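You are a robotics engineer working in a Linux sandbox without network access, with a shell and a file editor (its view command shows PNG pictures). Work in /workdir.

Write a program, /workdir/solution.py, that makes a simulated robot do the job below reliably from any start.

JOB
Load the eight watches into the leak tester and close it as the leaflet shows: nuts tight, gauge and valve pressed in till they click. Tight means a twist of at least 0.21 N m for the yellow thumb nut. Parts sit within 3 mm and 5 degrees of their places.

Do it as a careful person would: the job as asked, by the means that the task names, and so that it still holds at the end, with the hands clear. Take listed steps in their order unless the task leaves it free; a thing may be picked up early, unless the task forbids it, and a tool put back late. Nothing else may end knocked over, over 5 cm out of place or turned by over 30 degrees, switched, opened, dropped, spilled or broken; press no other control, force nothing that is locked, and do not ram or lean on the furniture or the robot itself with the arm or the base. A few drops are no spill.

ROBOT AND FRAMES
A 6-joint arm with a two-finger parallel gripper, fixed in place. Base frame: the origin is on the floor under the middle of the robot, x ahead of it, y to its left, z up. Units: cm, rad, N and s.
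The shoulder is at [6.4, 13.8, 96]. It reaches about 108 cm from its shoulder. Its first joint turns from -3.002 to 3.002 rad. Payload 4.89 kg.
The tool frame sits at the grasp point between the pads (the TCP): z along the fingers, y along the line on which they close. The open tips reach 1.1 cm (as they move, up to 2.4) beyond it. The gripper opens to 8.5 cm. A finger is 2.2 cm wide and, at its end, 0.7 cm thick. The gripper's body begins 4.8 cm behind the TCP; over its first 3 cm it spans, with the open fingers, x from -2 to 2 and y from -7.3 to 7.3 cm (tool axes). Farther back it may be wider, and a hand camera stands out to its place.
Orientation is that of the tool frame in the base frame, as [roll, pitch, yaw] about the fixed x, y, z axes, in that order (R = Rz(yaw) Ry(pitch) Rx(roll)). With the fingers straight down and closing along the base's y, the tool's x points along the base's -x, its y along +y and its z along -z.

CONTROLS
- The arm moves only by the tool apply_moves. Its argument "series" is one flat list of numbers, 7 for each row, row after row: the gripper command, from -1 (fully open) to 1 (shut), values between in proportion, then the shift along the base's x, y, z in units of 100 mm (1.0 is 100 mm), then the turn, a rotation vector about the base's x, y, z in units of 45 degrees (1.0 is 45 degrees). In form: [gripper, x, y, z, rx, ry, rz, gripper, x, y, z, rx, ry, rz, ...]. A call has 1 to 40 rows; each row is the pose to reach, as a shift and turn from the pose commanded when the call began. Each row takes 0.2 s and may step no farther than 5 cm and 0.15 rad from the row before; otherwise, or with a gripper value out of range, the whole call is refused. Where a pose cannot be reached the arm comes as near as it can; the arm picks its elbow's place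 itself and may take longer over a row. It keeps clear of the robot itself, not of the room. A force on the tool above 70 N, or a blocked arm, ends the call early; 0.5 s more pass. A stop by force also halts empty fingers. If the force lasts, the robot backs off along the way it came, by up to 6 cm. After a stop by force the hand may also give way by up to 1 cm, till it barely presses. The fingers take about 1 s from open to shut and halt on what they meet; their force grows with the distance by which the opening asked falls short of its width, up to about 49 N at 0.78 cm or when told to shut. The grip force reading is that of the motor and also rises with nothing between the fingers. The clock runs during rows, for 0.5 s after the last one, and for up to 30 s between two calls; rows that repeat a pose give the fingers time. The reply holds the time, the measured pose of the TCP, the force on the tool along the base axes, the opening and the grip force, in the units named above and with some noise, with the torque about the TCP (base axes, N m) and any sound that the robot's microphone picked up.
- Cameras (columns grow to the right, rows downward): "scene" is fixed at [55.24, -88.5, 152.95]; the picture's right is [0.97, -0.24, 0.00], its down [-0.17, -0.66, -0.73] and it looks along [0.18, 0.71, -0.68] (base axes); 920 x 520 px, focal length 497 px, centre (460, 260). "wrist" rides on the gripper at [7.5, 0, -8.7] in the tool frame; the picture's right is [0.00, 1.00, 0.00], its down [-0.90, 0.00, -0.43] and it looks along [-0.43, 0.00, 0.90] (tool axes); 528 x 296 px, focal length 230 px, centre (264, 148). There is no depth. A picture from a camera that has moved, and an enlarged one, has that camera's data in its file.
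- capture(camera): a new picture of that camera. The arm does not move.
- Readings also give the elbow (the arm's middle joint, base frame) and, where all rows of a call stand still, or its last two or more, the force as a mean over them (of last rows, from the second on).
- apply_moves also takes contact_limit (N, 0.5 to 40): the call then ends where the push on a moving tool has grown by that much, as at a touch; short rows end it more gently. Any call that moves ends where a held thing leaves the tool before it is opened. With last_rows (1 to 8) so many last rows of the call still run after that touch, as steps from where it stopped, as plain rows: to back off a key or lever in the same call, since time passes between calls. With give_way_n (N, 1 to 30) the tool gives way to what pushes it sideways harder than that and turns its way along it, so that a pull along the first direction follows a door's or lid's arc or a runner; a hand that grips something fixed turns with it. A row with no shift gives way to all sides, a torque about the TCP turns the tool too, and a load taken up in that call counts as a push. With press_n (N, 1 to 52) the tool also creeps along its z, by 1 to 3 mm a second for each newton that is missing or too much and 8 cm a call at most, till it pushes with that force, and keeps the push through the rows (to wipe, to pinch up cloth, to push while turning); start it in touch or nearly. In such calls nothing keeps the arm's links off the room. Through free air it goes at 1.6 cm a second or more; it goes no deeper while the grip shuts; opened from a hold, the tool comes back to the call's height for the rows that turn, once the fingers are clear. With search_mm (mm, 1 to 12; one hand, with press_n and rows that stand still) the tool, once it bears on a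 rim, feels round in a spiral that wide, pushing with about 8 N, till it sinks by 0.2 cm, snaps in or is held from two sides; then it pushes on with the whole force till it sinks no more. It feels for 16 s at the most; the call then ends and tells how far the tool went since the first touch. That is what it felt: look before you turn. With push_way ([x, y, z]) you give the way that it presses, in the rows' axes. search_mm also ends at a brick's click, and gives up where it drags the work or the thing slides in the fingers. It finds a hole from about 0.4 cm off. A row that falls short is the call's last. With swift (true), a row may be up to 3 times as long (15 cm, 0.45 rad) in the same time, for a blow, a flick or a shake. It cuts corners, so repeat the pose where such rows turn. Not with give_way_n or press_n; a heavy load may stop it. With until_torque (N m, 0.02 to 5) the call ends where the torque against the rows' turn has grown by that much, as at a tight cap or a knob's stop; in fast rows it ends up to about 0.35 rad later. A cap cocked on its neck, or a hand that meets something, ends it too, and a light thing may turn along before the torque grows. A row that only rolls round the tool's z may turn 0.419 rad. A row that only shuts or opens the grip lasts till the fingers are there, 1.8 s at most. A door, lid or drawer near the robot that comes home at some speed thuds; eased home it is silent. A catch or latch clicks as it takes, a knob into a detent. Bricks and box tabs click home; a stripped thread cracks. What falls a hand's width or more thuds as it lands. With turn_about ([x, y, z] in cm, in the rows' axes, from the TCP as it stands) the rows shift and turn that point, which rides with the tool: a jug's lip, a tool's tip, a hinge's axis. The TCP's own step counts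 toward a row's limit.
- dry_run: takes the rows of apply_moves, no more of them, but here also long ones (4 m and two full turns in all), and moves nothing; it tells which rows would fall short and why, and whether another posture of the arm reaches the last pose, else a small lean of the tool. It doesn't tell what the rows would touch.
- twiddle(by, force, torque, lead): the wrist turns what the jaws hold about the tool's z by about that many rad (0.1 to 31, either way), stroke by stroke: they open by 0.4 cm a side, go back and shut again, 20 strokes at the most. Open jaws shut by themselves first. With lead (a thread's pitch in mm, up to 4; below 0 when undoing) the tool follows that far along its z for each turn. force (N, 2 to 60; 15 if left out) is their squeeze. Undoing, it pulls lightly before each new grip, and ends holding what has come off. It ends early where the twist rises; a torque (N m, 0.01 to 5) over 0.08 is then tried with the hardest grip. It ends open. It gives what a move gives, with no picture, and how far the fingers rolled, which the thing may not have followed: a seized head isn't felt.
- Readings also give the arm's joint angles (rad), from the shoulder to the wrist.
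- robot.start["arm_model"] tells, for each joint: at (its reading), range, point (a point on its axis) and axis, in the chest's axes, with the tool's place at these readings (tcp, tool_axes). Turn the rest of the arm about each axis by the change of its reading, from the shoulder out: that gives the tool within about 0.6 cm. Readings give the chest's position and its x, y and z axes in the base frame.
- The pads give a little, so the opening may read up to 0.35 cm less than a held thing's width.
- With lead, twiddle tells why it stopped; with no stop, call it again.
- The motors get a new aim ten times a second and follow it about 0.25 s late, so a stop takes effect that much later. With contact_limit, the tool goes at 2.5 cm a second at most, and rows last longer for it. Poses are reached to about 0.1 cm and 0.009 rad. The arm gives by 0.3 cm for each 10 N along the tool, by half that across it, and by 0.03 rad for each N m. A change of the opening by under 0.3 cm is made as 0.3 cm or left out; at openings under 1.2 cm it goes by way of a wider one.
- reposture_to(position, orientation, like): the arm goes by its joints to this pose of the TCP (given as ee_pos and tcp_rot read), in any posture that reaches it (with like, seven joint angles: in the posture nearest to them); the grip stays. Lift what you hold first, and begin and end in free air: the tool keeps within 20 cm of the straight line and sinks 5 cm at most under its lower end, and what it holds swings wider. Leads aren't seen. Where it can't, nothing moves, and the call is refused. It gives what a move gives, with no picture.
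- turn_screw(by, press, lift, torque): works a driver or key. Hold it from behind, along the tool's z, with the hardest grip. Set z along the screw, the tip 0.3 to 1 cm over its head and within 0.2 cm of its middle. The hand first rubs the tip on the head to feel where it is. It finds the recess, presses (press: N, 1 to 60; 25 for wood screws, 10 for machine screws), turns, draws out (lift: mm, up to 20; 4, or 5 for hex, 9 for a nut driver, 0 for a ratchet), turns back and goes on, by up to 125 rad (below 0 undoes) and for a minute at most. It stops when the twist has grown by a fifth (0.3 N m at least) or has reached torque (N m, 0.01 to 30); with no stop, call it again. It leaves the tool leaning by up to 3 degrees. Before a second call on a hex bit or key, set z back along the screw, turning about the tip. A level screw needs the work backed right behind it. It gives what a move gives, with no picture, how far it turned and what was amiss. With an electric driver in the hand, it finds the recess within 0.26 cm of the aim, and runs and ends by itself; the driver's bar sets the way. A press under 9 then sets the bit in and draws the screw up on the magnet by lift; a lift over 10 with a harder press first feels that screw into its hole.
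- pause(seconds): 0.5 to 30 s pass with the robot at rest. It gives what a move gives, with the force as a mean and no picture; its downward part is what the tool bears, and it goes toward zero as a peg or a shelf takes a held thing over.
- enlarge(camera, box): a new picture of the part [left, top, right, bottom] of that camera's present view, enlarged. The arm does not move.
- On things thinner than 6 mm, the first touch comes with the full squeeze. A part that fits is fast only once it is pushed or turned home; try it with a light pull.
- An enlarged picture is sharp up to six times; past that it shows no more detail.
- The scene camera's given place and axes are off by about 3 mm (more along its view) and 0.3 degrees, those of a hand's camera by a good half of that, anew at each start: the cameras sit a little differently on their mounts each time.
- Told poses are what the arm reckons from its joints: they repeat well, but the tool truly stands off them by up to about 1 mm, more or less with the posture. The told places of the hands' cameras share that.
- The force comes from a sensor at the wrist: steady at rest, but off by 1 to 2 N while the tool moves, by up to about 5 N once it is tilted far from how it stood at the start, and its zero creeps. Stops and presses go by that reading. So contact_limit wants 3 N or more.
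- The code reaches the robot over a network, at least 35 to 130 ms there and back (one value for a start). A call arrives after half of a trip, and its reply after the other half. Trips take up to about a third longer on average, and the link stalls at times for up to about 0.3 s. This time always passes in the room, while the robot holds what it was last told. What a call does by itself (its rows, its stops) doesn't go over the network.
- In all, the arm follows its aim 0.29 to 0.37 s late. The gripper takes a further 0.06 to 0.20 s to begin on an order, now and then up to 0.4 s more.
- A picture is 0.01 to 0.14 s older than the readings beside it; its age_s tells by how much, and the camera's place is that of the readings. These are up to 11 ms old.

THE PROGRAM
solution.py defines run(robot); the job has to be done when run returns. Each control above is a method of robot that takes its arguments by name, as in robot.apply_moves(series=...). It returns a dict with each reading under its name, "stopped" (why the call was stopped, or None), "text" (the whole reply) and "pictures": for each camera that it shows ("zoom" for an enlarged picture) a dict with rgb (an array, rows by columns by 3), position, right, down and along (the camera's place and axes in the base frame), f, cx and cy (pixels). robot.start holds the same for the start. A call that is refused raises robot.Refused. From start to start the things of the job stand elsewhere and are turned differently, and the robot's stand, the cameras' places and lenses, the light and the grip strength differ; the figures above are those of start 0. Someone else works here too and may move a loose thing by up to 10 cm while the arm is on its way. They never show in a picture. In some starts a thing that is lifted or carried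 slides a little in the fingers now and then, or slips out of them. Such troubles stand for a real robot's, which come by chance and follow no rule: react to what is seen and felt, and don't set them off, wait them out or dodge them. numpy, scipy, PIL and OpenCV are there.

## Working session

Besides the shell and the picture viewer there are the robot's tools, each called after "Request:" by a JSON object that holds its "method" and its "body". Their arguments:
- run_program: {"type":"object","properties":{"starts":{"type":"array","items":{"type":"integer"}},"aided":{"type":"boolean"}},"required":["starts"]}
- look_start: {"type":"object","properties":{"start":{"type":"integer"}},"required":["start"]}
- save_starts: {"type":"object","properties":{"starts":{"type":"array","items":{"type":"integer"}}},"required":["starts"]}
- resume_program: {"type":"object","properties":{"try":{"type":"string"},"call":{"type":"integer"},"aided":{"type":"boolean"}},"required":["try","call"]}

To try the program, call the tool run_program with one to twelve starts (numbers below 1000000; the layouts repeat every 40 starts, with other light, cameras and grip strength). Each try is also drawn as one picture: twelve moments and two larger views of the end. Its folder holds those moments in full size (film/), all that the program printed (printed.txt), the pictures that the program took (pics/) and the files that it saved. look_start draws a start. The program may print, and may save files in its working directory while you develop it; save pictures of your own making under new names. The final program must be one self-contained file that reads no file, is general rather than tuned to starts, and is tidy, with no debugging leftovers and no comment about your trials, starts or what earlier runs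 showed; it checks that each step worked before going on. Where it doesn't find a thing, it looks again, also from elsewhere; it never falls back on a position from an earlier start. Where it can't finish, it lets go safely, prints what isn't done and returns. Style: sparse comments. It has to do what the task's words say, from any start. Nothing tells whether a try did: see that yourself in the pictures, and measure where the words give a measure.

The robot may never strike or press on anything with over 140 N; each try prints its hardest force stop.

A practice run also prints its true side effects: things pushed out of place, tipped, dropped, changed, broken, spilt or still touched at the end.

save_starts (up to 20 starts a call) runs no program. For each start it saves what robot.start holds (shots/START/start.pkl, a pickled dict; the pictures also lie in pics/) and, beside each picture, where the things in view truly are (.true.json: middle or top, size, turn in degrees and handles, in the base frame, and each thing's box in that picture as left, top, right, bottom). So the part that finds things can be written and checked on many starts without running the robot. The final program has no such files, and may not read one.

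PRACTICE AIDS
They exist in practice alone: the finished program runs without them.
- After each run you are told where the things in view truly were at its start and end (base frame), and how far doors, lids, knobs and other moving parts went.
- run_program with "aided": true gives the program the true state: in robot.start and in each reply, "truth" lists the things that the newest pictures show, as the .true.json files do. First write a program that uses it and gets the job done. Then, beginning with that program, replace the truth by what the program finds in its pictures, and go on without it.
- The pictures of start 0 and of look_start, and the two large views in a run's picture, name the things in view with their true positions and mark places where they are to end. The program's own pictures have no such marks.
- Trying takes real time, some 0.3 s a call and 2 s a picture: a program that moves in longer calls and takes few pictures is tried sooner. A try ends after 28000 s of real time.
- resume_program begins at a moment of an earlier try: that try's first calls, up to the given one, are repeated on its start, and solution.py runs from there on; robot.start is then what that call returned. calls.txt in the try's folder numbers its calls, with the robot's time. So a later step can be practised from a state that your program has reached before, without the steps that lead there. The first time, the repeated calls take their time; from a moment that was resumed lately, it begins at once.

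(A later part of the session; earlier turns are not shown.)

```bash
cd /workdir && cat src/2_vision.py src/3_arm.py
```

```text
class View:
    """A picture with its camera; mount is the hand camera's offset from its given place."""

    def __init__(self, picture, mount=None, gain=1.0, tool=None, width=8.5, level=70.0):
        self.rgb, self.level = (picture["rgb"] * gain).astype(np.float32), level
        self.size = np.array(self.rgb.shape[1::-1])
        self.f, self.centre = picture["f"], np.array([picture["cx"], picture["cy"]])
        axes = np.column_stack([picture[k] for k in ("right", "down", "along")])
        self.given = frame(picture["position"], Rotation.from_matrix(axes).as_matrix())
        self.tool, self.hand = tool, hand_boxes(width)
        self.cache = {}
        self.remount(np.eye(4) if mount is None else mount)

    def remount(self, mount):
        self.pose = self.given @ mount
        self.eye = self.pose[:3, 3]

    def project(self, points):
        q = (points - self.eye) @ self.pose[:3, :3]
        return q[..., :2] / np.maximum(q[..., 2:], 0.5) * self.f + self.centre

    def scale(self, point):
        return self.f / max((point - self.eye) @ self.pose[:3, 2], 1.0)

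    def inside(self, uv, border=3):
        return ((uv > border) & (uv < self.size - border)).all(-1)

    def sample(self, image, uv):
        at = (uv.reshape(-1, uv.shape[-2], 2) - 0.5).astype(np.float32)
        return cv2.remap(image, at, None, cv2.INTER_LINEAR).reshape(uv.shape[:-1] + image.shape[2:])

    def behind_hand(self, points):
        if self.tool is None:
            return np.zeros(len(points), bool)
        local = carry(inverse(self.tool), points)[:, None]
        d = carry(inverse(self.tool), self.eye) - local + 1e-9
        boxes = self.hand[:-2]
        ta, tb = (boxes[:, 0] - 0.05 - local) / d, (boxes[:, 1] + 0.05 - local) / d
        enter, leave = np.minimum(ta, tb).max(2), np.maximum(ta, tb).min(2)
        return (np.minimum(leave, 1) > np.maximum(enter, 0)).any(1)

    def sees(self, points, others=()):
        seen = self.inside(self.project(points)) & ~self.behind_hand(points)
        for kind, T in others:
            back = inverse(T)
            seen &= ~SHAPES[kind].hides(carry(back, points), carry(back, self.eye), 0.06)
        return seen

    def edges(self, kind, T, others=()):
        """The visible edge points of a part, their pixels and their normals in the picture."""
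        shape, eye = SHAPES[kind], carry(inverse(T), self.eye)
        P, tangent = shape.facing(eye)
        free = ~shape.hides(P, eye, -0.04)
        P, tangent = P[free], tangent[free]
        if shape.skin is not None:
            P, tangent = (np.vstack(pair) for pair in zip((P, tangent), shape.silhouette(eye)))
        P, tangent = carry(T, P), tangent @ T[:3, :3].T
        seen = self.sees(P, others)
        P, tangent = P[seen], tangent[seen]
        uv = self.project(P)
        along = unit(self.project(P + 0.01 * tangent) - uv)
        return P, uv, np.stack([-along[:, 1], along[:, 0]], 1)

    def grain(self, blur):
        """Edge direction (as a doubled angle) times a saturating edge strength."""
        blur = 2 ** (round(2 * np.log2(max(blur, 1.0))) / 2)
        if blur not in self.cache:
            smooth = cv2.GaussianBlur(self.rgb, (0, 0), blur)
            gx, gy = (cv2.Sobel(smooth, -1, *d) * blur / 8 for d in ((1, 0), (0, 1)))
            xx, xy, yy = (gx * gx).sum(2), (gx * gy).sum(2), (gy * gy).sum(2)
            floor = 2 * np.sqrt(np.median(xx + yy)) + 3
            self.cache[blur] = np.dstack([xx - yy, 2 * xy]) / (xx + yy + floor ** 2)[..., None]
        return self.cache[blur]

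    def strength(self, uv, normal, blur):
        doubled = np.stack([normal[:, 0] ** 2 - normal[:, 1] ** 2, 2 * normal.prod(1)], 1)
        return (self.sample(self.grain(blur), uv) * doubled).sum(-1)

    def offsets(self, uv, normal, reach):
        """How far along each normal the nearest clear edge lies, and whether there is one."""
        if "smooth" not in self.cache:
            self.cache["smooth"] = cv2.GaussianBlur(self.rgb, (0, 0), 0.7)
        s = np.arange(-reach - 1.5, reach + 1.6, 0.5)
        line = uv[:, None] + s[:, None] * normal[:, None]
        side = normal[:, None, ::-1] * [1, -1]
        profile = sum(self.sample(self.cache["smooth"], line + k * side) for k in (-1, 0, 1)) / 3
        g, s = np.linalg.norm(profile[:, 2:] - profile[:, :-2], axis=2), s[1:-1]
        before, mid, after = g[:, :-2], g[:, 1:-1], g[:, 2:]
        peaks = mid * ((mid >= before) & (mid > after))
        at = np.arange(len(g)), (peaks / (peaks + 12) * np.exp(-(s[1:-1] / reach) ** 2 / 2)).argmax(1)
        shift = (before[at] - after[at]) / np.minimum(before[at] - 2 * mid[at] + after[at], -1e-6) / 4
        found = s[1:-1][at[1]] + shift
        clear = self.strength(uv + found[:, None] * normal, normal, 1.0) > 0.12
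        return found, clear & (peaks[at] > 2)

    def slopes(self, P, normal):
        """How far each edge moves along its normal for a shift of its point."""
        q = (P - self.eye) @ self.pose[:3, :3]
        local = np.column_stack([normal, -(normal * q[:, :2]).sum(1) / q[:, 2]]) * self.f / q[:, 2:]
        return local @ self.pose[:3, :3].T

    def mask(self, name):
        if name not in self.cache:
            hue, sat, value = cv2.split(cv2.cvtColor(cv2.GaussianBlur(self.rgb, (0, 0), 0.8), cv2.COLOR_RGB2HSV))
            mat = (hue > 125) & (hue < 192) & (sat > 0.2)
            level = self.level = np.median(value[mat]) if mat.mean() > 0.25 else self.level
            masks = {"mat": mat, "bare": ~mat,
                     "red": ((hue > 340) | (hue < 15)) & (sat > 0.42) & (value > 25),
                     "orange": (hue > 15) & (hue < 39) & (sat > 0.5) & (value > 40),
                     "gold": (hue > 36) & (hue < 72) & (sat > 0.3) & (value > 35),
                     "blue": (hue > 198) & (hue < 245) & (sat > 0.45) & (value > 30),
                     "white": (sat < 0.25) & (value > min(1.15 * level, 150)),
                     "pale": (sat < 0.33) & (value > 0.9 * level), "dark": value < 1.1 * level,
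                     "grey": (sat < 0.33) | (value < 0.45 * level)}
            self.cache.update({k: m.astype(np.float32) for k, m in masks.items()})
        return self.cache[name]

    def uncovered(self, things):
        """The pixels that show neither the hand nor one of the things."""
        free = np.ones(self.rgb.shape[:2], np.float32)
        pieces = [carry(T, piece) for kind, T in things for piece in SHAPES[kind].pieces]
        if self.tool is not None:
            pieces += [carry(self.tool, box_corners(box)) for box in self.hand[[0, 1, 2, 4, 5, 6]]]
        for piece in pieces:
            uv = self.project(piece)
            if abs(uv).max() < 2e4:
                cv2.fillConvexPoly(free, cv2.convexHull(uv.astype(np.int32)), 0)
        return cv2.erode(free, np.ones((5, 5), np.uint8))

    def plan(self, image, z, step):
        """An image redrawn as seen from above at height z, with the place of each cell."""
        corners = np.array([[0, 0], [1, 0], [0, 1], [1, 1]]) * self.size
        rays = np.column_stack([(corners - self.centre) / self.f, np.ones(4)]) @ self.pose[:3, :3].T
        ground = self.eye[:2] + rays[:, :2] / np.maximum(-rays[:, 2:], 0.15) * (self.eye[2] - z)
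        low, high = np.clip(ground.min(0), -30, 125), np.clip(ground.max(0), -30, 125)
        low[1], high[1] = np.clip([ground[:, 1].min(), ground[:, 1].max()], -120, 120)
        x, y = np.meshgrid(*(np.arange(a - step, b + step, step) for a, b in zip(low, high)), indexing="ij")
        places = np.dstack([x, y, np.full_like(x, z)])
        return self.sample(image, self.project(places)), places


class Fit:
    """A part's pose with the share of its edges (support) and colours that agree."""

    def __init__(self, kind, pose, support=0.0, colour=0.0, seen=0, rank=0.0):
        self.kind, self.pose, self.support, self.colour, self.seen = kind, pose, support, colour, seen
        self.rank, self.scale, self.inspected, self.barred = rank, 0.0, False, []

    @property
    def middle(self):
        return SHAPES[self.kind].middle(self.pose)

    @property
    def merit(self):
        return self.support * min(1.0, self.colour / 0.8) * min(1.0, self.seen / 30)

    @property
    def evidence(self):
        return (self.merit - 0.4) * self.seen ** 0.3

    def __repr__(self):  #DBG
        return "%s%s s%.2f c%.2f n%d" % (self.kind, show(self.pose), self.support, self.colour, self.seen)  #DBG


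FLAT = (1.0, 1.0, 0.02, 0.003, 0.003, 0.3)
LEVEL = (1.0, 1.0, 0.5, 0.003, 0.003, 0.3)
LOOSE = (1.0, 1.0, 0.3, 0.1, 0.1, 0.3)
FREE = (1.0, 1.0, 1.0, 0.3, 0.3, 0.3)


def grid(reach, count, first=(1, 0, 0), second=(0, 1, 0)):
    a, b = np.meshgrid(*[np.linspace(-reach, reach, count)] * 2)
    return np.outer(a, first) + np.outer(b, second)


def scan(views, kind, poses, shifts, step, others=(), keep=1):
    """The best of the poses, each tried at every shift."""
    results = []
    for T in poses:
        scores = []
        for view in views:
            P, _, normal = view.edges(kind, T, others)
            if len(P) >= 10:
                thin = slice(None, None, len(P) * len(views) // 150 + 1)
                blur = 0.55 * step * view.scale(T[:3, 3])
                scores.append(view.strength(view.project(P[thin] + shifts[:, None]), normal[thin], blur).mean(1))
        if scores:
            score = np.sum(scores, 0)
            results.append((score.max(), shifted(T, shifts[score.argmax()])))
    return [T for _, T in sorted(results, key=lambda r: -r[0])[:keep]]


def refine(views, kind, T, spread=FLAT, others=(), reach=0.25):
    """Pulls a pose onto the edges; spread is how far it may shift and turn along each axis."""
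    pivot = SHAPES[kind].middle(T)
    start, x, prior = T, np.zeros(6), np.diag(np.array(spread, float) ** -2)
    for share in (1.0, 0.6, 0.3, 0.15, 0.1):
        rows, gaps, widths = [], [], []
        for view in views:
            P, uv, normal = view.edges(kind, T, others)
            if len(P):
                width = np.clip(share * reach * view.scale(pivot), 1.5, 25)
                gap, found = view.offsets(uv, normal, width)
                slope = view.slopes(P, normal)[found]
                rows.append(np.hstack([slope, np.cross(P[found] - pivot - x[:3], slope)]))
                gaps.append(gap[found])
                widths.append(np.full(found.sum(), max(0.5, width / 4)))
        if sum(map(len, gaps)) < 8:
            return Fit(kind, T)
        x = x + robust_step(np.vstack(rows), np.concatenate(gaps), np.concatenate(widths), prior, x)
        T = shifted(about(pivot, x[3:]) @ start, x[:3])
    return judge(views, kind, T, others)


def robust_step(rows, gaps, widths, prior, x):
    step = np.zeros(len(x))
    for _ in range(6):
        weight = min(1.0, 60 / len(gaps)) / (widths ** 2 + (gaps - rows @ step) ** 2)
        step = np.linalg.solve(rows.T * weight @ rows + prior, rows.T * weight @ gaps - prior @ x)
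    return step


def judge(views, kind, T, others=()):
    hits, colours, shape = [], [], SHAPES[kind]
    for view in views:
        _, uv, normal = view.edges(kind, T, others)
        if len(uv):
            slack = max(0.8, 0.035 * view.scale(T[:3, 3]))
            gap, found = view.offsets(uv, normal, 2 * slack)
            hits += list(found & (abs(gap) < slack))
        eye = carry(inverse(T), view.eye)
        for name, P, face in shape.paint:
            P = carry(T, P[((unit(eye - P) * face).sum(1) > 0.3) & ~shape.hides(P, eye, -0.04)])
            P = P[view.sees(P, others)]
            if len(P):
                colours += list(view.sample(view.mask(name), view.project(P)))
    return Fit(kind, T, np.mean(hits) if hits else 0.0, np.mean(colours) if colours else 1.0, len(hits))


# Tilt, height of the stem's tip, and the distance from there to the bulk, of parts on their side.
LYING = {"valve": (1.446, 0.66, 3.1), "gauge": (0.835, 0.24, 2.6)}


def lying(kind, spot, yaw):
    tilt, height, middle = LYING[kind]
    R = turned(UP * yaw) @ turned([0, tilt, 0])
    return frame(spot + UP * height - R[:, 2] * [middle, middle, 0], R)


def resting(kind, place, bench):
    """The ways in which a part may lie with its middle over a place."""
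    shape, spot = SHAPES[kind], np.array([place[0], place[1], bench])
    count = 1 if shape.period is None else int(np.ceil(shape.period * max(shape.radius, 3) / 0.7))
    poses = [frame(spot, yaw=k * (shape.period or 0) / count) for k in range(count)]
    if kind == "ring":
        poses.append(frame(spot + UP * 1.3))
    if kind in LYING:
        poses += [lying(kind, spot, a) for a in np.arange(24) * PI / 12]
    return poses


def match(view, kind, place, bench, reach=0.9, others=()):
    """Fits a part that lies about at a place."""
    fits = []
    for T in scan([view], kind, resting(kind, place, bench), grid(reach, 11), reach / 5, others, keep=2):
        fits.append(settle([view], kind, T, others))
    return max(fits, key=lambda fit: fit.merit, default=Fit(kind, np.eye(4)))


def settle(views, kind, T, others=(), reach=0.3):
    """Refines the pose of a part at rest."""
    free = kind == "ring" or tilt_of(T) > 0.1
    return refine(views, kind, T, (1.0, 1.0, 0.1, 0.03, 0.03, 0.3) if free else FLAT, others=others, reach=reach)


def refit(views, kind, T, others=(), measured=False):
    """The best fit near a pose at rest; one that was measured from several sides is changed only for a much better one."""
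    fits = [settle(views, kind, T, others, reach) for reach in (0.1, 0.3)]
    if measured and fits[0].support > 0.6:
        return fits[0]
    if max(fit.merit for fit in fits) < 0.88:
        spins = [about(fits[0].middle, UP * k * 0.25 / SHAPES[kind].radius) @ T for k in range(-6, 7)]
        fits += [settle(views, kind, S, others, 0.15) for S in scan(views[:1], kind, spins, grid(0.75, 11), 0.15, others, keep=2)]
    return max(fits, key=lambda fit: fit.support if measured else fit.merit)


def orientations(kind):
    """Evenly spread ways in which a part may have come to lie."""
    step, steepest = (0.16, 0.75) if kind in LARGE else (PI / 10, PI / 2 if kind == "spacer" else PI)
    for tilt in np.arange(0.0, steepest + 0.01, step):
        count = max(1, round(2 * PI * np.sin(tilt) / step))
        for towards, spin in product(np.arange(count) * 2 * PI / count, np.arange(0.0, SHAPES[kind].period or step, step)):
            yield turned(heading(towards) * tilt) @ turned(UP * spin)


def polish(views, kind, T, others, reach):
    T = refine(views, kind, T, FREE, others, reach).pose
    return refine(views, kind, T, FREE, others, 0.2)


def locate(views, kind, middle, others):
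    """Fits of a part that lies in any way about a point, apart from the known ones."""
    step, count = (1.1, 9) if kind in LARGE else (0.45, 7)
    shifts = np.vstack([grid(step * (count - 1) / 2, count) + UP * step * k for k in range(-2, 3)])
    for T in (T for other, T in others if other == kind):
        shifts = shifts[np.linalg.norm(middle + shifts - SHAPES[kind].middle(T), axis=1) > 0.9]
    poses = (frame(middle - R[:, 2] * SHAPES[kind].height / 2, R) for R in orientations(kind))
    fits = [polish(views, kind, T, others, step) for T in scan(views, kind, poses, shifts, step, keep=14)]
    for fit in sorted(fits, key=lambda fit: -fit.support)[:3] if kind in SMALL else []:
        fits.append(polish(views, kind, overturned(kind, fit.pose), others, 0.6))
        level = about(fit.middle, np.cross(fit.pose[:3, 2], UP) * np.sign(fit.pose[2, 2])) @ fit.pose
        for T, reach in product((level, shifted(level, -UP * 0.3)), (0.2, 0.4)):
            fits.append(polish(views, kind, refine(views, kind, T, LEVEL, others, reach).pose, others, 0.15))
    return fits


def blobs(mask, places, least, most):
    """The middles of the patches of a plan whose radii lie within bounds, largest first."""
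    step = places[1, 0, 0] - places[0, 0, 0]
    mask = cv2.morphologyEx(mask.astype(np.uint8), cv2.MORPH_OPEN, np.ones((3, 3)))
    mask = cv2.morphologyEx(mask, cv2.MORPH_CLOSE, np.ones((5, 5)))
    circles = map(cv2.minEnclosingCircle, cv2.findContours(mask, cv2.RETR_EXTERNAL, cv2.CHAIN_APPROX_SIMPLE)[0])
    return [places[0, 0] + [row * step, column * step, 0] for (column, row), radius in sorted(circles, key=lambda c: -c[1])
            if least < radius * step < most]


def changed(view, before, places):
    """Where two pictures from the same standpoint differ, on a plan, whatever their exposure."""
    now, then = (cv2.GaussianBlur(v.sample(v.rgb, v.project(places)), (0, 0), 1.0) for v in (view, before))
    for k in range(3):
        levels = [np.percentile(image[..., k], np.arange(10, 81, 5)) for image in (then, now)]
        then[..., k] = np.polyval(np.polyfit(*levels, 1), then[..., k])
    ceiling = np.minimum(then.max((0, 1)), now.max((0, 1)))
    now, then = np.minimum(now, ceiling), np.minimum(then, ceiling)
    low, high = cv2.erode(then, np.ones((3, 3))), cv2.dilate(then, np.ones((3, 3)))
    return (np.maximum(now - high, low - now) > 6 + 0.05 * then).any(2)


def placed(views, kind, goal, others):
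    """The pose of a part that should be at its goal."""
    turns = np.arange(8) * PI / 28 if kind == "nut" else [0.0]
    starts = scan(views[:1], kind, [goal @ frame(yaw=a) for a in turns], grid(0.8, 9, UP, 0 * UP), 0.15, others, keep=2)
    fits = [refine(views, kind, T, LOOSE, others=others, reach=reach) for T in [goal] + starts for reach in (0.1, 0.35)]
    return max(fits, key=lambda fit: fit.support)


def crown_side(view, T):
    """1 if a watch has its crown on its +x side, else -1; the camera faces one of its long sides."""
    side = np.sign(carry(inverse(T), view.eye)[0])
    y, z = np.meshgrid(np.linspace(0.25, 1.15, 21), np.linspace(0.45, 0.75, 7))
    patch = view.sample(view.rgb, view.project(carry(T, np.dstack([side * (1.65 + 0 * y), side * y, z]))))
    flanks = np.stack([patch[:, :4].mean(1), patch[:, -4:].mean(1)])
    contrast = np.linalg.norm(patch[:, 8:13].mean(1) - flanks, axis=2).min(0).mean()
    log("crown %.1f side %d" % (contrast, side))  #DBG
    return side if contrast > 13 else -side


# Colour, height, and the radii between which the colour is present and absent.
CUES = {"base": ("bare", 1.6, (0, 10.5), (16, 18)), "ring": ("red", 1.6, (6.8, 7.8), (0, 5.5)),
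        "lid": ("blue", 1.3, (0, 7.2), (7.8, 9.5)), "disc": ("bare", 0.4, (0, 6.2), (6.8, 7.8)),
        "block": ("bare", 1.8, (0, 2.4), (5.6, 6.4)), "nut": ("gold", 1.5, (0.5, 1.3), (2.2, 2.8)),
        "spacer": ("orange", 0.9, (0.6, 1.2), (1.9, 2.4)), "valve": ("red", 1.2, (0, 0.8), (1.7, 2.6)),
        "watch": ("grey", 0.8, (0, 1.6), (2.7, 3.3)), "gauge": ("bare", 2.4, (0, 1.8), (3.4, 4.0)),
        "barrel": (None, 7.0, (6.9, 7.4), (7.7, 8.2))}


def seeds(view, kind, bench, unknown):
    """Likely places of a kind of part among the unknown pixels, with their scores."""
    colour, height, present, absent = CUES[kind]
    step = 0.5 if kind in ("base", "lid") else 0.25
    image = view.mask(colour) if colour else np.log(view.rgb[..., 0] + 15)
    layers, places = view.plan(np.dstack([image * unknown, unknown]), bench + height, step)
    n = int(max(present[1], absent[1]) / step) + 1
    r = np.hypot(*np.mgrid[-n:n + 1, -n:n + 1]) * step

    def mean(low, high):
        kernel = ((r >= low) & (r <= high)).astype(np.float32)
        total, share = cv2.split(cv2.filter2D(layers, -1, kernel / kernel.sum(), borderType=cv2.BORDER_CONSTANT))
        return total / np.maximum(share, 0.05), share

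    score, share = mean(*present)
    if colour:
        score = (score - mean(*absent)[0]) * (share > 0.7)
    else:
        score = 8 * (score - np.maximum(mean(*absent)[0], mean(6.1, 6.6)[0])) * (share > 0.6)
    found = []
    while len(found) < (10 if kind == "watch" else 5) and score.max() > 0.4:
        place = places[np.unravel_index(score.argmax(), score.shape)]
        found.append((place, min(score.max(), 1.0)))
        score[np.linalg.norm(places - place, axis=2) < max(present[1], 2.5)] = 0
    return found


def calibrate(views, base):
    """The hand camera's mount and the base's pose that fit all views of the base together."""
    mount, x = np.eye(4), np.zeros(10)
    prior = np.diag(np.array([0.3, 0.3, 0.3, 0.005, 0.005, 0.005, 1.0, 1.0, 0.1, 0.05]) ** -2)
    start = base
    for reach in (0.6, 0.45, 0.3, 0.2, 0.1, 0.07, 0.07):
        rows, gaps, widths = [], [], []
        for view in views:
            view.remount(mount)
            P, uv, normal = view.edges("base", base)
            width = max(1.5, reach * view.scale(base[:3, 3]))
            gap, found = view.offsets(uv, normal, width)
            P, slope, axes = P[found], view.slopes(P, normal)[found], view.pose[:3, :3]
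            rows.append(np.hstack([-slope @ axes, -np.cross(P - view.eye, slope) @ axes,
                                   slope, np.cross(P - base[:3, 3], slope)[:, 2:]]))
            gaps.append(gap[found])
            widths.append(np.full(found.sum(), max(0.4, width / 4)))
        x = x + robust_step(np.vstack(rows), np.concatenate(gaps), np.concatenate(widths), prior / 8, x)
        mount = frame(x[:3], turned(x[3:6]))
        base = frame(start[:3, 3] + x[6:9], yaw=yaw_of(start) + x[9])
    for view in views:
        view.remount(mount)
    log("calibration", np.round(x, 4), [judge([v], "base", base) for v in views])  #DBG
    return mount, base
class Arm:
    """Straight moves of the tool, with the commanded pose kept track of."""

    def __init__(self, robot):
        self.robot, self.state = robot, robot.start
        model = robot.start["arm_model"]
        point, side = np.array(model["point"]), np.array(model["axis"][1])

        def length(a, b):
            return np.linalg.norm(np.cross(point[b] - point[a], side))

        self.hip = point[0] + robot.start["chest position"]
        self.offset = (point[5] - point[0]) @ side
        self.span, self.wrist = length(1, 3) + length(3, 4), length(4, 6) * np.sqrt(0.5)
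        self.tool = np.linalg.norm(np.array(model["tcp"]) - point[6]) + self.wrist
        self.roll_limit = model["range"][6][1] - 0.06
        self.aim, self.grip = self.pose, -1.0

    @property
    def pose(self):
        return frame(self.state["ee_pos"], Rotation.from_euler("xyz", self.state["tcp_rot"]).as_matrix())

    @property
    def width(self):
        return self.state["grip_width"]

    def posture(self, p, z):
        """The wrist's centre from the hip, the arm's heading and the way of the link before the wrist."""
        centre = p - self.tool * z - self.hip
        swing = bearing(centre) - np.arcsin(min(1.0, self.offset / np.linalg.norm(centre[:2])))
        return centre, swing, unit(np.cross(z, heading(swing + PI / 2)))

    def underside(self, T):
        """Points along the underside of the wrist and forearm."""
        centre, swing, link = self.posture(T[:3, 3], T[:3, 2])
        joint, aside = centre - self.wrist * link, -self.offset * heading(swing + PI / 2)
        spine = np.array([centre, joint, joint + aside / 2] + [(joint + aside) * k for k in (1.0, 0.9, 0.8, 0.7)])
        ball = np.vstack([-UP * 5.5, heading(np.arange(6) * PI / 3) * 4.5 - UP * 3.5])
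        return (self.hip + spine[:, None] + ball).reshape(-1, 3)

    def solve(self, p, z):
        """Spare reach, and the tool's x axis at zero roll, for a TCP and finger direction."""
        centre, swing, link = self.posture(p, z)
        joint = centre - self.wrist * link
        reach = np.hypot(joint @ heading(swing), joint[2])
        return min(self.span - reach, reach - 18.0), -link

    def roll(self, T):
        zero = self.solve(T[:3, 3], T[:3, 2])[1]
        return np.arctan2(np.cross(zero, T[:3, 0]) @ T[:3, 2], zero @ T[:3, 0])

    def spare(self, T):
        return self.solve(T[:3, 3], T[:3, 2])[0]

    def reaches(self, T, margin=0.5):
        return self.spare(T) > margin and abs(self.roll(T)) < self.roll_limit

    def within(self, T, margin=0.8):
        """A pose drawn toward the robot until it is within reach."""
        for _ in range(12):
            lack = margin - self.spare(T)
            if lack > 0.01:
                T = shifted(T, -lack * heading(bearing(T[:3, 3] - self.hip)))
        return T

    def between(self, A, B, t):
        p = A[:3, 3] + t * (B[:3, 3] - A[:3, 3])
        turn, roll = rotvec(B[:3, :3] @ A[:3, :3].T), self.roll(B) - self.roll(A)
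        if np.linalg.norm(turn) < 0.5 and abs(roll) < 2.0:
            return frame(p, turned(t * turn) @ A[:3, :3])
        z = unit(A[:3, 2] + t * (B[:3, 2] - A[:3, 2]))
        x = turned(z * (self.roll(A) + t * roll)) @ self.solve(p, z)[1]
        return frame(p, np.column_stack([x, np.cross(z, x), z]))

    def steps(self, A, B, pace):
        turn = max(np.linalg.norm(rotvec(B[:3, :3] @ A[:3, :3].T)), abs(self.roll(B) - self.roll(A)))
        n = int(np.ceil(max(np.linalg.norm(B[:3, 3] - A[:3, 3]) / pace, turn / 0.12, 1)))
        while True:
            poses = [self.between(A, B, (k + 1) / n) for k in range(n)]
            if all(np.linalg.norm(rotvec(b[:3, :3] @ a[:3, :3].T)) < 0.135 for a, b in zip([A] + poses, poses)):
                return poses
            n += 1 + n // 6

    def send(self, poses, **options):
        start, rows = self.aim, []
        for T in poses:
            turn = rotvec(T[:3, :3] @ start[:3, :3].T)
            rows += [self.grip, *(T[:3, 3] - start[:3, 3]) / 10, *turn / (PI / 4)]
        self.state = self.robot.apply_moves(series=[float(v) for v in rows], **options)
        self.aim = poses[-1]
        log("  move", len(poses), options, np.round(self.aim[:3, 3], 2), self.state["ee_pos"], self.state["force"], self.width, self.state["stopped"] and self.state["stopped"][:70], extra(self.state))  #DBG
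        return self.state["stopped"]

    def move(self, *goals, pace=4.0, rest=1, **options):
        """Goes through the goals; returns why the arm stopped early, or None."""
        poses = []
        for goal in goals:
            poses += self.steps(poses[-1] if poses else self.aim, goal, pace)
        poses = [self.within(T, 0.1) for T in poses]
        poses += poses[-1:] * rest
        while poses:
            n, start = 1, self.aim
            while n < min(len(poses), 40) and np.linalg.norm(rotvec(poses[n][:3, :3] @ start[:3, :3].T)) < 2.0:
                n += 1
            stopped = self.send(poses[:n], **options)
            if stopped:
                self.aim = self.nearest([start] + poses[:n])
                return stopped
            poses = poses[n:]
        return None

    def nearest(self, poses):
        """The point of a path that the tool got to."""
        here, best = self.pose, []
        for A, B in zip(poses, poses[1:]):
            way = B[:3, 3] - A[:3, 3]
            t = np.clip((here[:3, 3] - A[:3, 3]) @ way / (way @ way + 1e-9), 0, 1)
            best.append(self.between(A, B, t))
        T = min(best, key=lambda T: np.linalg.norm(T - here))
        return T if np.linalg.norm(T - here) < 0.3 else here

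    def resync(self):
        """In free air the tool stands where it is commanded."""
        here = self.pose
        off = np.linalg.norm(here[:3, 3] - self.aim[:3, 3])
        turn = np.linalg.norm(rotvec(here[:3, :3] @ self.aim[:3, :3].T))
        self.aim = self.between(self.aim, here, 1.0 if off > 0.14 or turn > 0.014 else 0.3)

    def open(self, width):
        self.grip = float(np.clip(1 - (width - 0.05) / 4.23, -1, 1))
        self.send([self.aim] * 3)

    @property
    def empty(self):
        """Whether the fingers have come as far as they were told to."""
        asked = 4.23 * (1 - self.grip) + 0.05
        return self.width < 0.2 or (self.width < asked + 0.06 and self.state["grasp_force"] < 10)
```

```bash
cd /workdir && cat src/4_bench.py src/5_plan.py
```

```text
COUNTS = {"ring": 1, "disc": 2, "lid": 1, "block": 1, "barrel": 1, "nut": 3, "spacer": 2, "valve": 1, "gauge": 1,
          "watch": 8}
CELLS = np.dstack(np.meshgrid(np.arange(-30.0, 130), np.arange(-120.0, 120), [BENCH], indexing="ij"))


def mat_cells(view):
    """The cells of the bench's plane in which a picture shows the green mat."""
    ahead = (CELLS - view.eye) @ view.pose[:3, 2] > 5
    return (view.sample(view.mask("mat"), view.project(CELLS)) > 0.6) & ahead


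def cells_of(points, fine=1):
    cells = np.round((points[:, :2] - CELLS[0, 0, :2]) * fine).astype(int)
    return tuple(np.clip(cells, 0, np.array(CELLS.shape[:2]) * fine - 1).T)


def widened(image, cells):
    return cv2.dilate(image, cv2.getStructuringElement(cv2.MORPH_ELLIPSE, (2 * cells + 1,) * 2))


def largest(mask):
    count, labels, stats, _ = cv2.connectedComponentsWithStats(mask.astype(np.uint8))
    return labels == 1 + stats[1:, cv2.CC_STAT_AREA].argmax() if count > 1 else mask


def overlapping(kind, place, fits):
    body = {"lid": 7.4, "block": 2.0, "gauge": 1.0, "watch": 1.9}
    return [fit for fit in fits if np.linalg.norm((fit.middle - place)[:2])
            < 0.75 * sum(body.get(k, SHAPES[k].radius) for k in (kind, fit.kind))]


class Bench:
    """What is known to lie where: the tester with its fitted parts, the loose parts, the leaflet."""

    def __init__(self, base):
        self.base, self.z = base, base[2, 3]
        self.loose, self.fitted, self.fixed = [], [], []
        self.mat = np.zeros(CELLS.shape[:2], bool)
        self.leaflet = np.zeros((0, 3))
        self.leaflet_foot, self.last_seen = None, {}

    def add_mat(self, view):
        self.mat |= cv2.morphologyEx(mat_cells(view).astype(np.uint8), cv2.MORPH_OPEN, np.ones((3, 3))) > 0
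        self.outline = cv2.convexHull(CELLS[largest(self.mat)][:, :2].astype(np.float32))

    def inland(self, place):
        """How far a place lies inside the mat's border."""
        return cv2.pointPolygonTest(self.outline, (float(place[0]), float(place[1])), True)

    def find_leaflet(self, view):
        """Takes the lower edge of the large bare patch behind the tester for the leaflet's foot."""
        local = np.dstack(np.meshgrid(np.arange(12.5, 42, 0.5), np.arange(-32, 32, 0.5), [0.0], indexing="ij"))
        white = view.sample(view.mask("white") * view.uncovered(self.tester), view.project(carry(self.base, local)))
        patch = largest(cv2.morphologyEx((white > 0.5).astype(np.uint8), cv2.MORPH_OPEN, np.ones((2, 2))) > 0)
        hull = cv2.convexHull(local[patch][:, :2].astype(np.float32)) if patch.sum() > 150 else np.zeros((0, 1, 2))
        corners = cv2.approxPolyDP(hull, 1.0, True)[:, 0] if len(hull) else []
        sides = [(a, b) for a, b in zip(corners, np.roll(corners, -1, 0)) if a[1] - b[1] > max(18, 2 * abs(a[0] - b[0]))]
        if sides:
            a, b = (np.append(p, 0.0) for p in max(sides, key=lambda side: side[0][1] - side[1][1]))
            along = unit(b - a)
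            self.leaflet_foot = carry(self.base, [a - 2 * along, b + 2 * along])
            slope = self.base[:3, :3] @ np.cross(UP, along) * 0.45 + UP
            foot = np.linspace(*self.leaflet_foot, 45)
            self.leaflet = np.vstack([foot + slope * h for h in np.arange(0.0, 30.0)])
            log("leaflet", a, b)  #DBG

    def behind_leaflet(self, place):
        if self.leaflet_foot is None:
            return False
        a, b = self.leaflet_foot
        return np.cross(b - a, place - a)[2] > 0 and -0.15 < (place - a) @ (b - a) / ((b - a) @ (b - a)) < 1.15

    @property
    def tester(self):
        return [("base", self.base)] + self.fitted

    def things(self, but=None):
        return self.tester + self.fixed + [(fit.kind, fit.pose) for fit in self.loose if fit is not but]

    def all_of(self, kind):
        return sorted((fit for fit in self.loose if fit.kind == kind), key=lambda fit: -fit.rank)

    def sure_of(self, kind):
        return [fit for fit in self.sure if fit.kind == kind]

    def lacking(self, kind):
        return self.wanted(kind) - len(self.sure_of(kind))

    def obstacles(self, near, things, reach=25.0):
        points = np.vstack([carry(T, SHAPES[kind].cloud) for kind, T in things] + [self.leaflet])
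        return points[np.linalg.norm(points[:, :2] - near[:2], axis=1) < reach]

    def heights(self, things, fine):
        points = self.obstacles(self.base[:3, 3], things, 200.0)
        heights = np.full(np.array(self.mat.shape) * fine, self.z, np.float32)
        np.maximum.at(heights, cells_of(points, fine), points[:, 2])
        return heights

    def relief(self):
        """The height to stay above at each half centimetre. Any low part may be anywhere, the barrel near its place."""
        barrels = [("barrel", shifted(fit.pose, 10 * heading(a))) for fit in self.all_of("barrel") for a in np.arange(16) * PI / 8]
        return np.maximum(widened(self.heights(self.things() + barrels, 2), 3), self.z + 3.5)

    def landings(self, kind, eye, place):
        """Where a fallen part seen toward a place may have its middle: on what is known to be there, or caught higher."""
        path = eye + np.outer(np.arange(8.0, 120.0, 0.25), unit(place - eye))
        heights, shape = self.heights(self.tester + self.known, 1), SHAPES[kind]
        ends = [(path[:, 2] < top[cells_of(path)] + shape.height / 2 + 0.4).argmax()
                for top in (cv2.medianBlur(heights, 3), widened(heights, int(shape.radius)))]
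        stride = 18 if kind in LARGE else 8
        return path[np.arange(ends[0], ends[1] - stride // 2, -stride)]

    def oddities(self, view, kind):
        """The places at which a picture shows something that is not on the map."""
        things, colour, radius = self.tester + self.fixed + self.known, CUES[kind][0], SHAPES[kind].radius
        odd = view.mask("bare") * (1 - view.mask("blue")) * view.uncovered([(k, T) for k, T in things if k != "lid"])
        if colour in ("red", "orange", "gold", "blue"):
            alike = [(k, T) for k, T in things if k in CUES and CUES[k][0] == colour]
            odd = np.maximum(odd, view.mask(colour) * view.uncovered(alike))
        odd, places = view.plan(odd, self.z + 1.0, 0.15)
        inside = np.zeros(self.mat.shape, np.uint8)
        cv2.fillConvexPoly(inside, (self.outline[:, 0] - CELLS[0, 0, :2])[:, ::-1].astype(np.int32), 1)
        inside = cv2.erode(inside, np.ones((3, 3)))[cells_of(places.reshape(-1, 3))].reshape(odd.shape)
        return [p for p in blobs(odd * inside > 0.5, places, 0.4 * radius, 1.3 * radius + 1.5) if not self.behind_leaflet(p)]

    def free_spots(self, part, hip):
        """Clear places on the mat that are easy to reach, the ones nearest to a part first."""
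        taken = ~self.mat
        taken[cells_of(self.obstacles(hip, self.things(part), 150.0))] = True
        space = cv2.distanceTransform((~taken).astype(np.uint8), cv2.DIST_L2, 5)[::2, ::2] - SHAPES[part.kind].radius
        spots, away = CELLS[::2, ::2] * [1, 1, 0] + UP * self.z, np.linalg.norm(CELLS[::2, ::2, :2] - hip[:2], axis=2)
        cost = np.linalg.norm(spots - part.middle, axis=2) - 6 * np.minimum(space, 5.0)
        good = (space > 2.0) & (away > 50) & (away < 86)
        return spots[good][np.argsort(cost[good])]

    def near(self, fit):
        """The things that may hide part of a loose one."""
        return [(kind, T) for kind, T in self.tester + [(other.kind, other.pose) for other in self.sure if other is not fit]
                if apart(T, fit.pose) < SHAPES[kind].radius + 12]

    @property
    def sure(self):
        return [fit for fit in self.loose if fit.rank > 0.9]

    @property
    def known(self):
        return [(fit.kind, fit.pose) for fit in self.sure]

    def shown(self, view, fit, load):
        """The share of a part that a picture has in view."""
        probes = fit.middle + 0.9 * min(SHAPES[fit.kind].radius, 7.4) * heading(np.arange(12) * PI / 6)
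        return view.sees(probes, self.near(fit) + load).mean()

    def on_tester(self, place, margin=0.0):
        return abs(carry(inverse(self.base), place)[:2]).max() < 11.0 + margin

    def possible(self, place):
        return self.inland(place) > 0.5 and not self.behind_leaflet(place) and not self.on_tester(place)

    def update(self, view, load=()):
        """Checks the known parts that a picture shows and adds the ones that are new."""
        load = list(load)
        for fit in list(self.loose):
            if self.shown(view, fit, load) > 0.8:
                again = settle([view], fit.kind, fit.pose, self.near(fit) + load)
                if again.support < 0.3 if fit.inspected else again.merit < 0.35 and (again.support < 0.45 or again.colour < 0.3):
                    self.forget(fit)
                elif view.scale(fit.middle) > 0.9 * fit.scale and not fit.inspected:
                    fit.pose, fit.scale = again.pose, view.scale(fit.middle)
        for kinds in (LARGE, SMALL):
            sure, found = self.sure, []
            unknown = view.uncovered(self.tester + self.known + load + (self.fixed if kinds is SMALL else []))
            for kind in (kind for kind in kinds if self.wanted(kind, load)):
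                for place, cue in seeds(view, kind, self.z, unknown):
                    if self.possible(place) and not overlapping(kind, place, sure):
                        fit = match(view, kind, place, self.z, others=self.tester + load)
                        fit.rank, fit.scale = fit.merit + 0.3 * cue, view.scale(place)
                        if self.possible(fit.middle) and self.shown(view, fit, load) > 0.6:
                            found.append(fit)
            for fit in sorted(found, key=lambda fit: -fit.rank):
                rivals = overlapping(fit.kind, fit.middle, self.loose)
                if fit.rank > max([0.8 if kinds is LARGE else 0.62] + [rival.rank + 0.02 for rival in rivals]):
                    self.loose = [other for other in self.loose if other not in rivals] + [fit]
        self.loose = [fit for kind in COUNTS for k, fit in enumerate(self.all_of(kind))
                      if k < self.wanted(kind, load) or fit.rank > 0.9]

    def forget(self, fit):
        log("forget", fit)  #DBG
        self.loose.remove(fit)
        self.last_seen[fit.kind] = fit.middle

    def examine(self, fit, views, afresh=False):
        """Measures a part in close pictures; False if they do not bear it out."""
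        near = self.near(fit)
        best = refit(views, fit.kind, fit.pose, near, fit.inspected)
        if (afresh or best.merit < 0.7) and not fit.inspected:
            other = match(views[0], fit.kind, fit.middle, self.z, others=near)
            best = other if other.merit > best.merit + 0.05 else best
        log("close", best, "was", show(fit.pose))  #DBG
        keep("close", views, fit.kind, best.pose)  #DBG
        if best.support < 0.45 if fit.inspected else best.merit < 0.7:
            self.forget(fit)
            return False
        fit.pose, fit.rank, fit.scale = best.pose, max(fit.rank, best.merit + 0.3), views[0].scale(fit.middle)
        return True

    def enter(self, fit):
        """Maps a part that was measured from several sides."""
        fit.rank, fit.inspected = 1.4, True
        if fit.kind == "spacer" and tilt_of(fit.pose) > PI / 2:
            fit.pose = overturned("spacer", fit.pose)
        if tilt_of(fit.pose) * SHAPES[fit.kind].radius < 0.15 and abs(fit.pose[2, 3] - self.z) < 0.2:
            fit.pose = frame([*fit.pose[:2, 3], self.z], yaw=yaw_of(fit.pose))
        doubtful = overlapping(fit.kind, fit.middle, [other for other in self.loose if other not in self.sure])
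        self.loose = [other for other in self.loose if other not in doubtful] + [fit]

    def neighbours(self, fit):
        """The loose parts that may be in the way of the hand, nearest first."""
        gaps = [(apart(other.pose, fit.pose) - SHAPES[other.kind].radius, other) for other in self.loose
                if other is not fit and other.kind != "block"]
        return [other for gap, other in sorted(gaps, key=lambda pair: pair[0]) if gap < 8.0]

    def wanted(self, kind, load=()):
        """How many parts of a kind must lie about."""
        return COUNTS[kind] - sum(other == kind for other, _ in self.fitted + list(load))
# Width between the pads, height of the fingertips over the foot, distance from the axis, number of headings.
HOLDS = {"ring": (0.94, 0.08, 7.28, 24), "barrel": (0.61, 5.3, 7.145, 24), "disc": (2.4, 0.85, 0, 4),
         "watch": (3.9, 0.2, 0, 2), "spacer": (2.4, 0.25, 0, 12), "lid": (3.0, 1.5, 0, 12),
         "nut": (2.9, 0.55, 0, 14), "gauge": (4.4, 2.0, 0, 12), "valve": (2.0, 2.2, 0, 12)}
LEANS = (0.0, 0.15, 0.3, 0.45, 0.6, 0.75, 0.9)
# The height at which a round part is widest.
WAISTS = {"nut": 1.2, "spacer": 0.6, "valve": 3.1, "gauge": 2.8}
# The tilts at which a part may be set down, best first. From the small ones it tips upright.
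RESTS = {"watch": (0.0, 0.5, 1.1, PI / 2, PI), "nut": (0.0, 0.35, PI / 2, PI), "spacer": (0.0, 0.7, PI / 2),
         "valve": (LYING["valve"][0], PI), "gauge": (LYING["gauge"][0], 0.0, PI / 2, PI)}


class Grip:
    """A way to hold a part: the tool's pose in the part's frame, the part's width, and a cost."""

    def __init__(self, tool, width, cost):
        self.tool, self.width, self.cost = tool, width, cost

    def like(self, other):
        _, across, along = (self.tool[:3, :3] * other.tool[:3, :3]).sum(0)
        return abs(across) > 0.93 and along > 0.96 and np.linalg.norm((self.tool - other.tool)[:3, 3]) < 0.6


def pinch(spot, yaw, lean, width):
    """The tool with the lowest corner of its pads at the height of a spot and the pads over it."""
    R = pointing(yaw, lean)
    tip = spot + heading(yaw) * 1.1 * np.cos(lean) * np.clip(lean / 0.8, -1, 1) + UP * 1.1 * abs(np.sin(lean))
    return frame(tip - R[:, 2] * tip_reach(width), R)


def upright_across(axis):
    return unit(UP - axis * axis[2])


def above(pick, height):
    """A pose on the way down to a pick, along which the fingers pass the part."""
    return shifted(pick, upright_across(pick[:3, 1]) * height)


def lying_grips(kind, pose, final):
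    """Grips on a valve or gauge that lies on its side."""
    found, stem = [], bearing(-pose[:3, 2])
    spots = ((3.1, 2.0), (1.45, 1.6), (3.9, 2.0), (-0.2, 0.9)) if kind == "valve" else ((2.8, 4.4), (3.2, 4.4))
    for rank, (along, width) in enumerate(spots[:1] if final else spots):
        middle = carry(pose, UP * along)
        for lean in np.arange(-0.6, 0.9, 0.1):
            rest = abs(tilt_of(pose) - lean)
            depth = 0.5 + 0.11 * along if kind == "valve" else 0.9 + 0.6 * abs(np.sin(lean)) - 0.3 * rank
            for side in (1, -1) if rest < 0.87 or not final else ():
                tool = pinch(middle - UP * depth, stem + (side < 0) * PI, side * lean, width)
                cost = 0.5 * abs(lean) + (1.2 * rest if final else 0.3 * rank) + 0.1 * (side * lean > 0)
                found.append(Grip(inverse(pose) @ tool, width, cost))
    if kind == "valve" and not final:
        for yaw, aside, lean in product((stem + PI / 2, stem - PI / 2), (0.0, 0.8, -0.8), (0.0, 0.4, -0.4)):
            tool = pinch(carry(pose, UP * 1.9) + heading(yaw) * aside - UP * 0.7, yaw, lean, 3.8)
            found.append(Grip(inverse(pose) @ tool, 3.8, 1.2 + 0.3 * abs(aside) + abs(lean)))
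    return found


def standing_grips(kind, final):
    width, low, radius, count = HOLDS[kind]
    if not final and kind in ("watch", "disc"):
        count *= 2
    if not final and kind in ("watch", "spacer", "nut"):
        low = 0.15
    leans = LEANS if not final else LEANS[:5] if kind in ("lid", "gauge", "valve") else LEANS[:1]
    lifts = (0.0, {"ring": 0.15, "watch": 0.27}[kind]) if kind in ("ring", "watch") else (0.0,)
    found = []
    for lean, k, offset, lift in product({side * lean for lean in leans for side in (1, -1)}, range(count), {radius, -radius}, lifts):
        yaw, across = k * 2 * PI / count, 3.3 if kind == "watch" and count == 4 and k % 2 else width
        tool = pinch(heading(yaw + PI / 2) * offset + UP * (low + lift), yaw, lean, across)
        found.append(Grip(tool, across, 2 * abs(lean) + 0.1 * (lean < 0) + 0.2 * (across != width) + 1.5 * (lift > 0)))
    return found


def tumbled_grips(kind, pose):
    """Pinches on a small part that lies in any way, also shallow and off its middle."""
    shape, R, found = SHAPES[kind], pose[:3, :3], []
    pinches = [(R[:, 2], shape.height / 2, shape.height, 1.0)]
    if kind == "watch":
        pinches += [(R[:, 1], 0.55, 3.9, 0.0), (R[:, 0], 0.55, 3.3, 0.5)]
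    else:
        level = unit(np.cross(UP + [1e-6, 0, 0], R[:, 2]))
        pinches += [(turned(R[:, 2] * a) @ level, WAISTS[kind], HOLDS[kind][0], 0.0) for a in np.arange(9) * PI / 9]
    for axis, height, width, cost in (p for p in pinches if abs(p[0][2]) < 0.7):
        middle, up = carry(pose, UP * height), upright_across(axis)
        local = inverse(pose) @ frame(middle, np.column_stack([np.cross(axis, up), axis, up]))
        deepest = min(((middle - carry(pose, shape.cloud)) @ up).max() - 0.15, 0.9)
        asides = (0.0, 0.5, -0.5, 1.0, -1.0) if kind == "watch" else (0.0, 0.4, -0.4)
        for yaw, lean, depth, aside in product((0.0, PI), np.arange(-1.0, 0.9, 0.2), np.arange(deepest, -0.2, -0.28), asides):
            more = 0.5 * abs(lean) + 2 * abs(axis[2]) + 3 * (deepest - depth) + 1.2 * abs(aside)
            found.append(Grip(local @ pinch([aside, 0, -depth], yaw, lean, width), width, 0.8 + cost + more))
    return found


def grips(kind, pose, final):
    """The ways to take a part, cheapest first; by the final ones it can be fitted."""
    tilt, found = tilt_of(pose), []
    if kind in LYING and 0.4 < tilt < 1.75:
        found += lying_grips(kind, pose, final)
    elif tilt < 0.75 or kind in LARGE:
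        found += standing_grips(kind, final)
    if kind in SMALL and not final:
        found += tumbled_grips(kind, pose)
    return sorted(found, key=lambda grip: grip.cost)


def rest_turn(kind, grip, tilt):
    """How a held part is turned to be set down with a tilt, and how awkward that is for the hand."""
    a = np.arange(4) * PI / 2 if kind == "watch" else bearing(grip.tool[:3, 1]) + np.arange(24) * PI / 12
    up = (heading(a) * np.sin(tilt) + UP * np.cos(tilt)) @ grip.tool[:3, :3]
    lean = np.arctan2(-up[:, 0], -up[:, 2])
    under = ((SHAPES[kind].hull - grip.tool[:3, 3]) @ grip.tool[:3, :3] @ up.T).min(0) - (hand_corners(grip.width)[[0, 4]] @ up.T).min((0, 1))
    cost = np.where((lean > -1.1) & (lean < 0.92) & (abs(up[:, 1]) < 0.4) & (under < 0.25), 0.3 * abs(lean) + 3 * abs(up[:, 1]), np.inf)
    return turned(heading(a[cost.argmin()] - PI / 2) * tilt), cost.min()


def laid(kind, R, spot):
    """A part's pose when it rests with its middle over a spot."""
    shape = SHAPES[kind]
    return frame(spot - R[:, 2] * [1, 1, 0] * shape.height / 2 - UP * (shape.cloud @ R[2]).min(), R)


def distance_to_hand(T, width, points):
    local, boxes = (points - T[:3, 3]) @ T[:3, :3], hand_boxes(width)
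    local = local[(abs(local[:, 1]) < 9.0) & (abs(local[:, 0]) < np.where(local[:, 2] < -6.7, 11.0, 3.5)) & (local[:, 2] < 4.0), None]
    outside = np.maximum(np.maximum(boxes[:, 0] - local, local - boxes[:, 1]), 0)
    return np.sqrt((outside ** 2).sum(2).min(initial=2.25))


@lru_cache(maxsize=None)
def hand_corners(width):
    return np.array([box_corners(box) for box in hand_boxes(width)])


def room(T, width, gap, points, floor):
    """The clearance of the hand coming down to a pose with a gap on either side of a part."""
    lowest = np.minimum(*(carry(T, hand_corners(w))[..., 2].min(1) for w in (width, width + 2 * gap)))
    tips, rest = lowest[[0, 1, 4, 5]].min(), np.delete(lowest, [0, 1, 4, 5]).min()
    if tips < floor + 0.02:
        return 0.0
    points = points[points[:, 2] > min(tips, rest - 1.0) - 0.02]
    clear = rest - floor - 0.5
    for height, opening in ((0, width + 2 * gap), (0, width), (1.2, width + 2 * gap), (2.5, width + 2 * gap), (6, width + 2 * gap)):
        if clear > 0:
            clear = min(clear, distance_to_hand(above(T, height), opening, points))
    return clear


class Plan:
    """How a part is taken (with a gap at each finger) and where it is put."""

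    def __init__(self, part, grip, gap, goal, cost, final):
        self.part, self.grip, self.gap, self.goal, self.cost, self.final = part, grip, gap, goal, cost, final


class Planner:
    """Chooses grips that the arm reaches and that keep the hand clear of all else."""

    def __init__(self, arm, bench):
        self.arm, self.bench = arm, bench

    def arm_clear(self, T):
        under = self.arm.underside(T)
        return under[:, 2].min() > self.bench.z + 14 or (under[:, 2] > self.bench.relief()[cells_of(under, 2)] + 1.0).all()

    def pick_cost(self, pose, grip, points, barred=()):
        """The cost of a pick and the gap to leave at each finger."""
        T = pose @ grip.tool
        if self.arm.reaches(T, 1.0) and self.arm.reaches(above(T, 4.0), 0.6) and not any(map(grip.like, barred)):
            for gap in (0.8, 0.45, 0.25):
                clear = room(T, grip.width, gap, points, self.bench.z)
                if clear > min(0.3, 0.6 * gap) and self.arm_clear(T):
                    return 0.3 / clear + (0.8 - gap) + self.roll_cost(T), gap
        return np.inf, 0.0

    def roll_cost(self, T):
        roll = abs(self.arm.roll(T))
        return 0.04 * roll + max(0.0, roll - 2.7)

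    def best_goal(self, kind, grip, goals, others=()):
        """The cheapest of a part's allowed poses for a grip, with its cost."""
        best = np.inf, None
        for goal in goals:
            T = (shifted(goal, UP * (BOSS_TOP - PLATE_TOP)) if kind == "ring" else goal) @ grip.tool
            cost = self.roll_cost(T) + 0.2 * max(0.0, 3.0 - self.arm.spare(T))
            if cost + 0.2 < best[0] and self.arm.reaches(T, -3.0 if kind == "nut" else 1.0):
                points = self.bench.obstacles(goal[:3, 3], others)
                points = points[np.linalg.norm(points[:, :2] - goal[:2, 3], axis=1) > 0.8]
                clear = room(shifted(T, UP * 0.3 * (kind == "watch")), grip.width, 0.3, points, self.bench.z)
                if clear > 0.25 and cost + 0.3 / clear < best[0] and self.arm_clear(T):
                    best = cost + 0.3 / clear, goal
        return best

    def direct(self, part, goals, pose=None):
        """The best plan that takes a part straight to one of its goals."""
        pose, barred, best = (part.pose, part.barred, None) if pose is None else (pose, (), None)
        points = self.bench.obstacles(pose[:3, 3], self.bench.things(part))
        for grip in grips(part.kind, pose, True):
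            if best and grip.cost + 0.4 >= best.cost:
                break
            cost, gap = self.pick_cost(pose, grip, points, barred)
            if cost + grip.cost + 0.2 < (best.cost if best else np.inf):
                more, goal = self.best_goal(part.kind, grip, goals, self.bench.things(part))
                if cost + grip.cost + more < (best.cost if best else np.inf):
                    best = Plan(part, grip, gap, goal, cost + grip.cost + more, True)
        return best

    def free_poses(self, part, grip, tilt):
        """Resting poses on clear spots of the mat at which a grip can be let go, nearest first."""
        R, cost = rest_turn(part.kind, grip, tilt)
        facing = bearing((part.pose @ grip.tool)[:3, 1]) - bearing(R @ grip.tool[:3, 1])
        for spot in self.bench.free_spots(part, self.arm.hip)[:40] if np.isfinite(cost) else []:
            for turn in np.array([0, 1, -1, 2, -2, 3, -3, 4, -4, 5, -5, 6]) * PI / 6:
                pose = laid(part.kind, turned(UP * (facing + turn)) @ R, spot)
                if self.clear_for(Fit(part.kind, pose), grip, part):
                    yield pose

    def clear_for(self, part, grip, but=None):
        """Whether a part and the arm that sets it down have room."""
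        T = part.pose @ grip.tool
        if not (self.arm.reaches(T, 3.0) and self.arm_clear(T)):
            return False
        points = self.bench.obstacles(part.middle, self.bench.things(but), 35.0)
        gaps = np.linalg.norm((points - part.middle)[:, :2], axis=1)
        return (gaps > SHAPES[part.kind].radius + 1.0).all() and room(T, grip.width, 0.8, points, self.bench.z - 0.3) > 0.8

    def leaned(self, goal, grip):
        """A goal at the edge of the arm's reach, tipped just enough for the hand to get there."""
        axis = heading(bearing(goal[:3, 3] - self.arm.hip) - PI / 2)
        for lean in np.arange(0.0, 0.15, 0.005):
            T = about(goal[:3, 3], axis * lean) @ goal
            if self.arm.spare(shifted(T, UP * 1.5) @ grip.tool) > 0.4:
                break
        return T

    def picks(self, part, pose, tilt):
        """Cost, gap and grip of the picks from a pose after which a part can be set down with a tilt."""
        points = self.bench.obstacles(pose[:3, 3], self.bench.things(part), 35.0)
        choices = [(grip.cost + rest_turn(part.kind, grip, tilt)[1], grip) for grip in grips(part.kind, pose, False)]
        for cost, grip in sorted((c for c in choices if np.isfinite(c[0])), key=lambda c: c[0]):
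            more, gap = self.pick_cost(pose, grip, points, part.barred if pose is part.pose else ())
            if np.isfinite(more):
                yield cost + more, gap, grip

    def indirect(self, part, goals):
        """A plan that lays a part down where it can be taken afresh, and nearer to upright if it has tumbled."""
        rests = RESTS.get(part.kind, (0.0,))
        for rank, tilt in enumerate(rests):
            if rank and tilt > tilt_of(part.pose) + 0.8:
                break
            for cost, gap, grip in sorted(islice(self.picks(part, part.pose, tilt), 30), key=lambda c: c[0])[:5]:
                for pose in islice(self.free_poses(part, grip, tilt), 12 if rank else 30):
                    if not goals or self.direct(part, goals, pose) or any(any(self.picks(part, pose, t)) for t in rests[:rank]):
                        return Plan(part, grip, gap, pose, cost, False)
        return None
```

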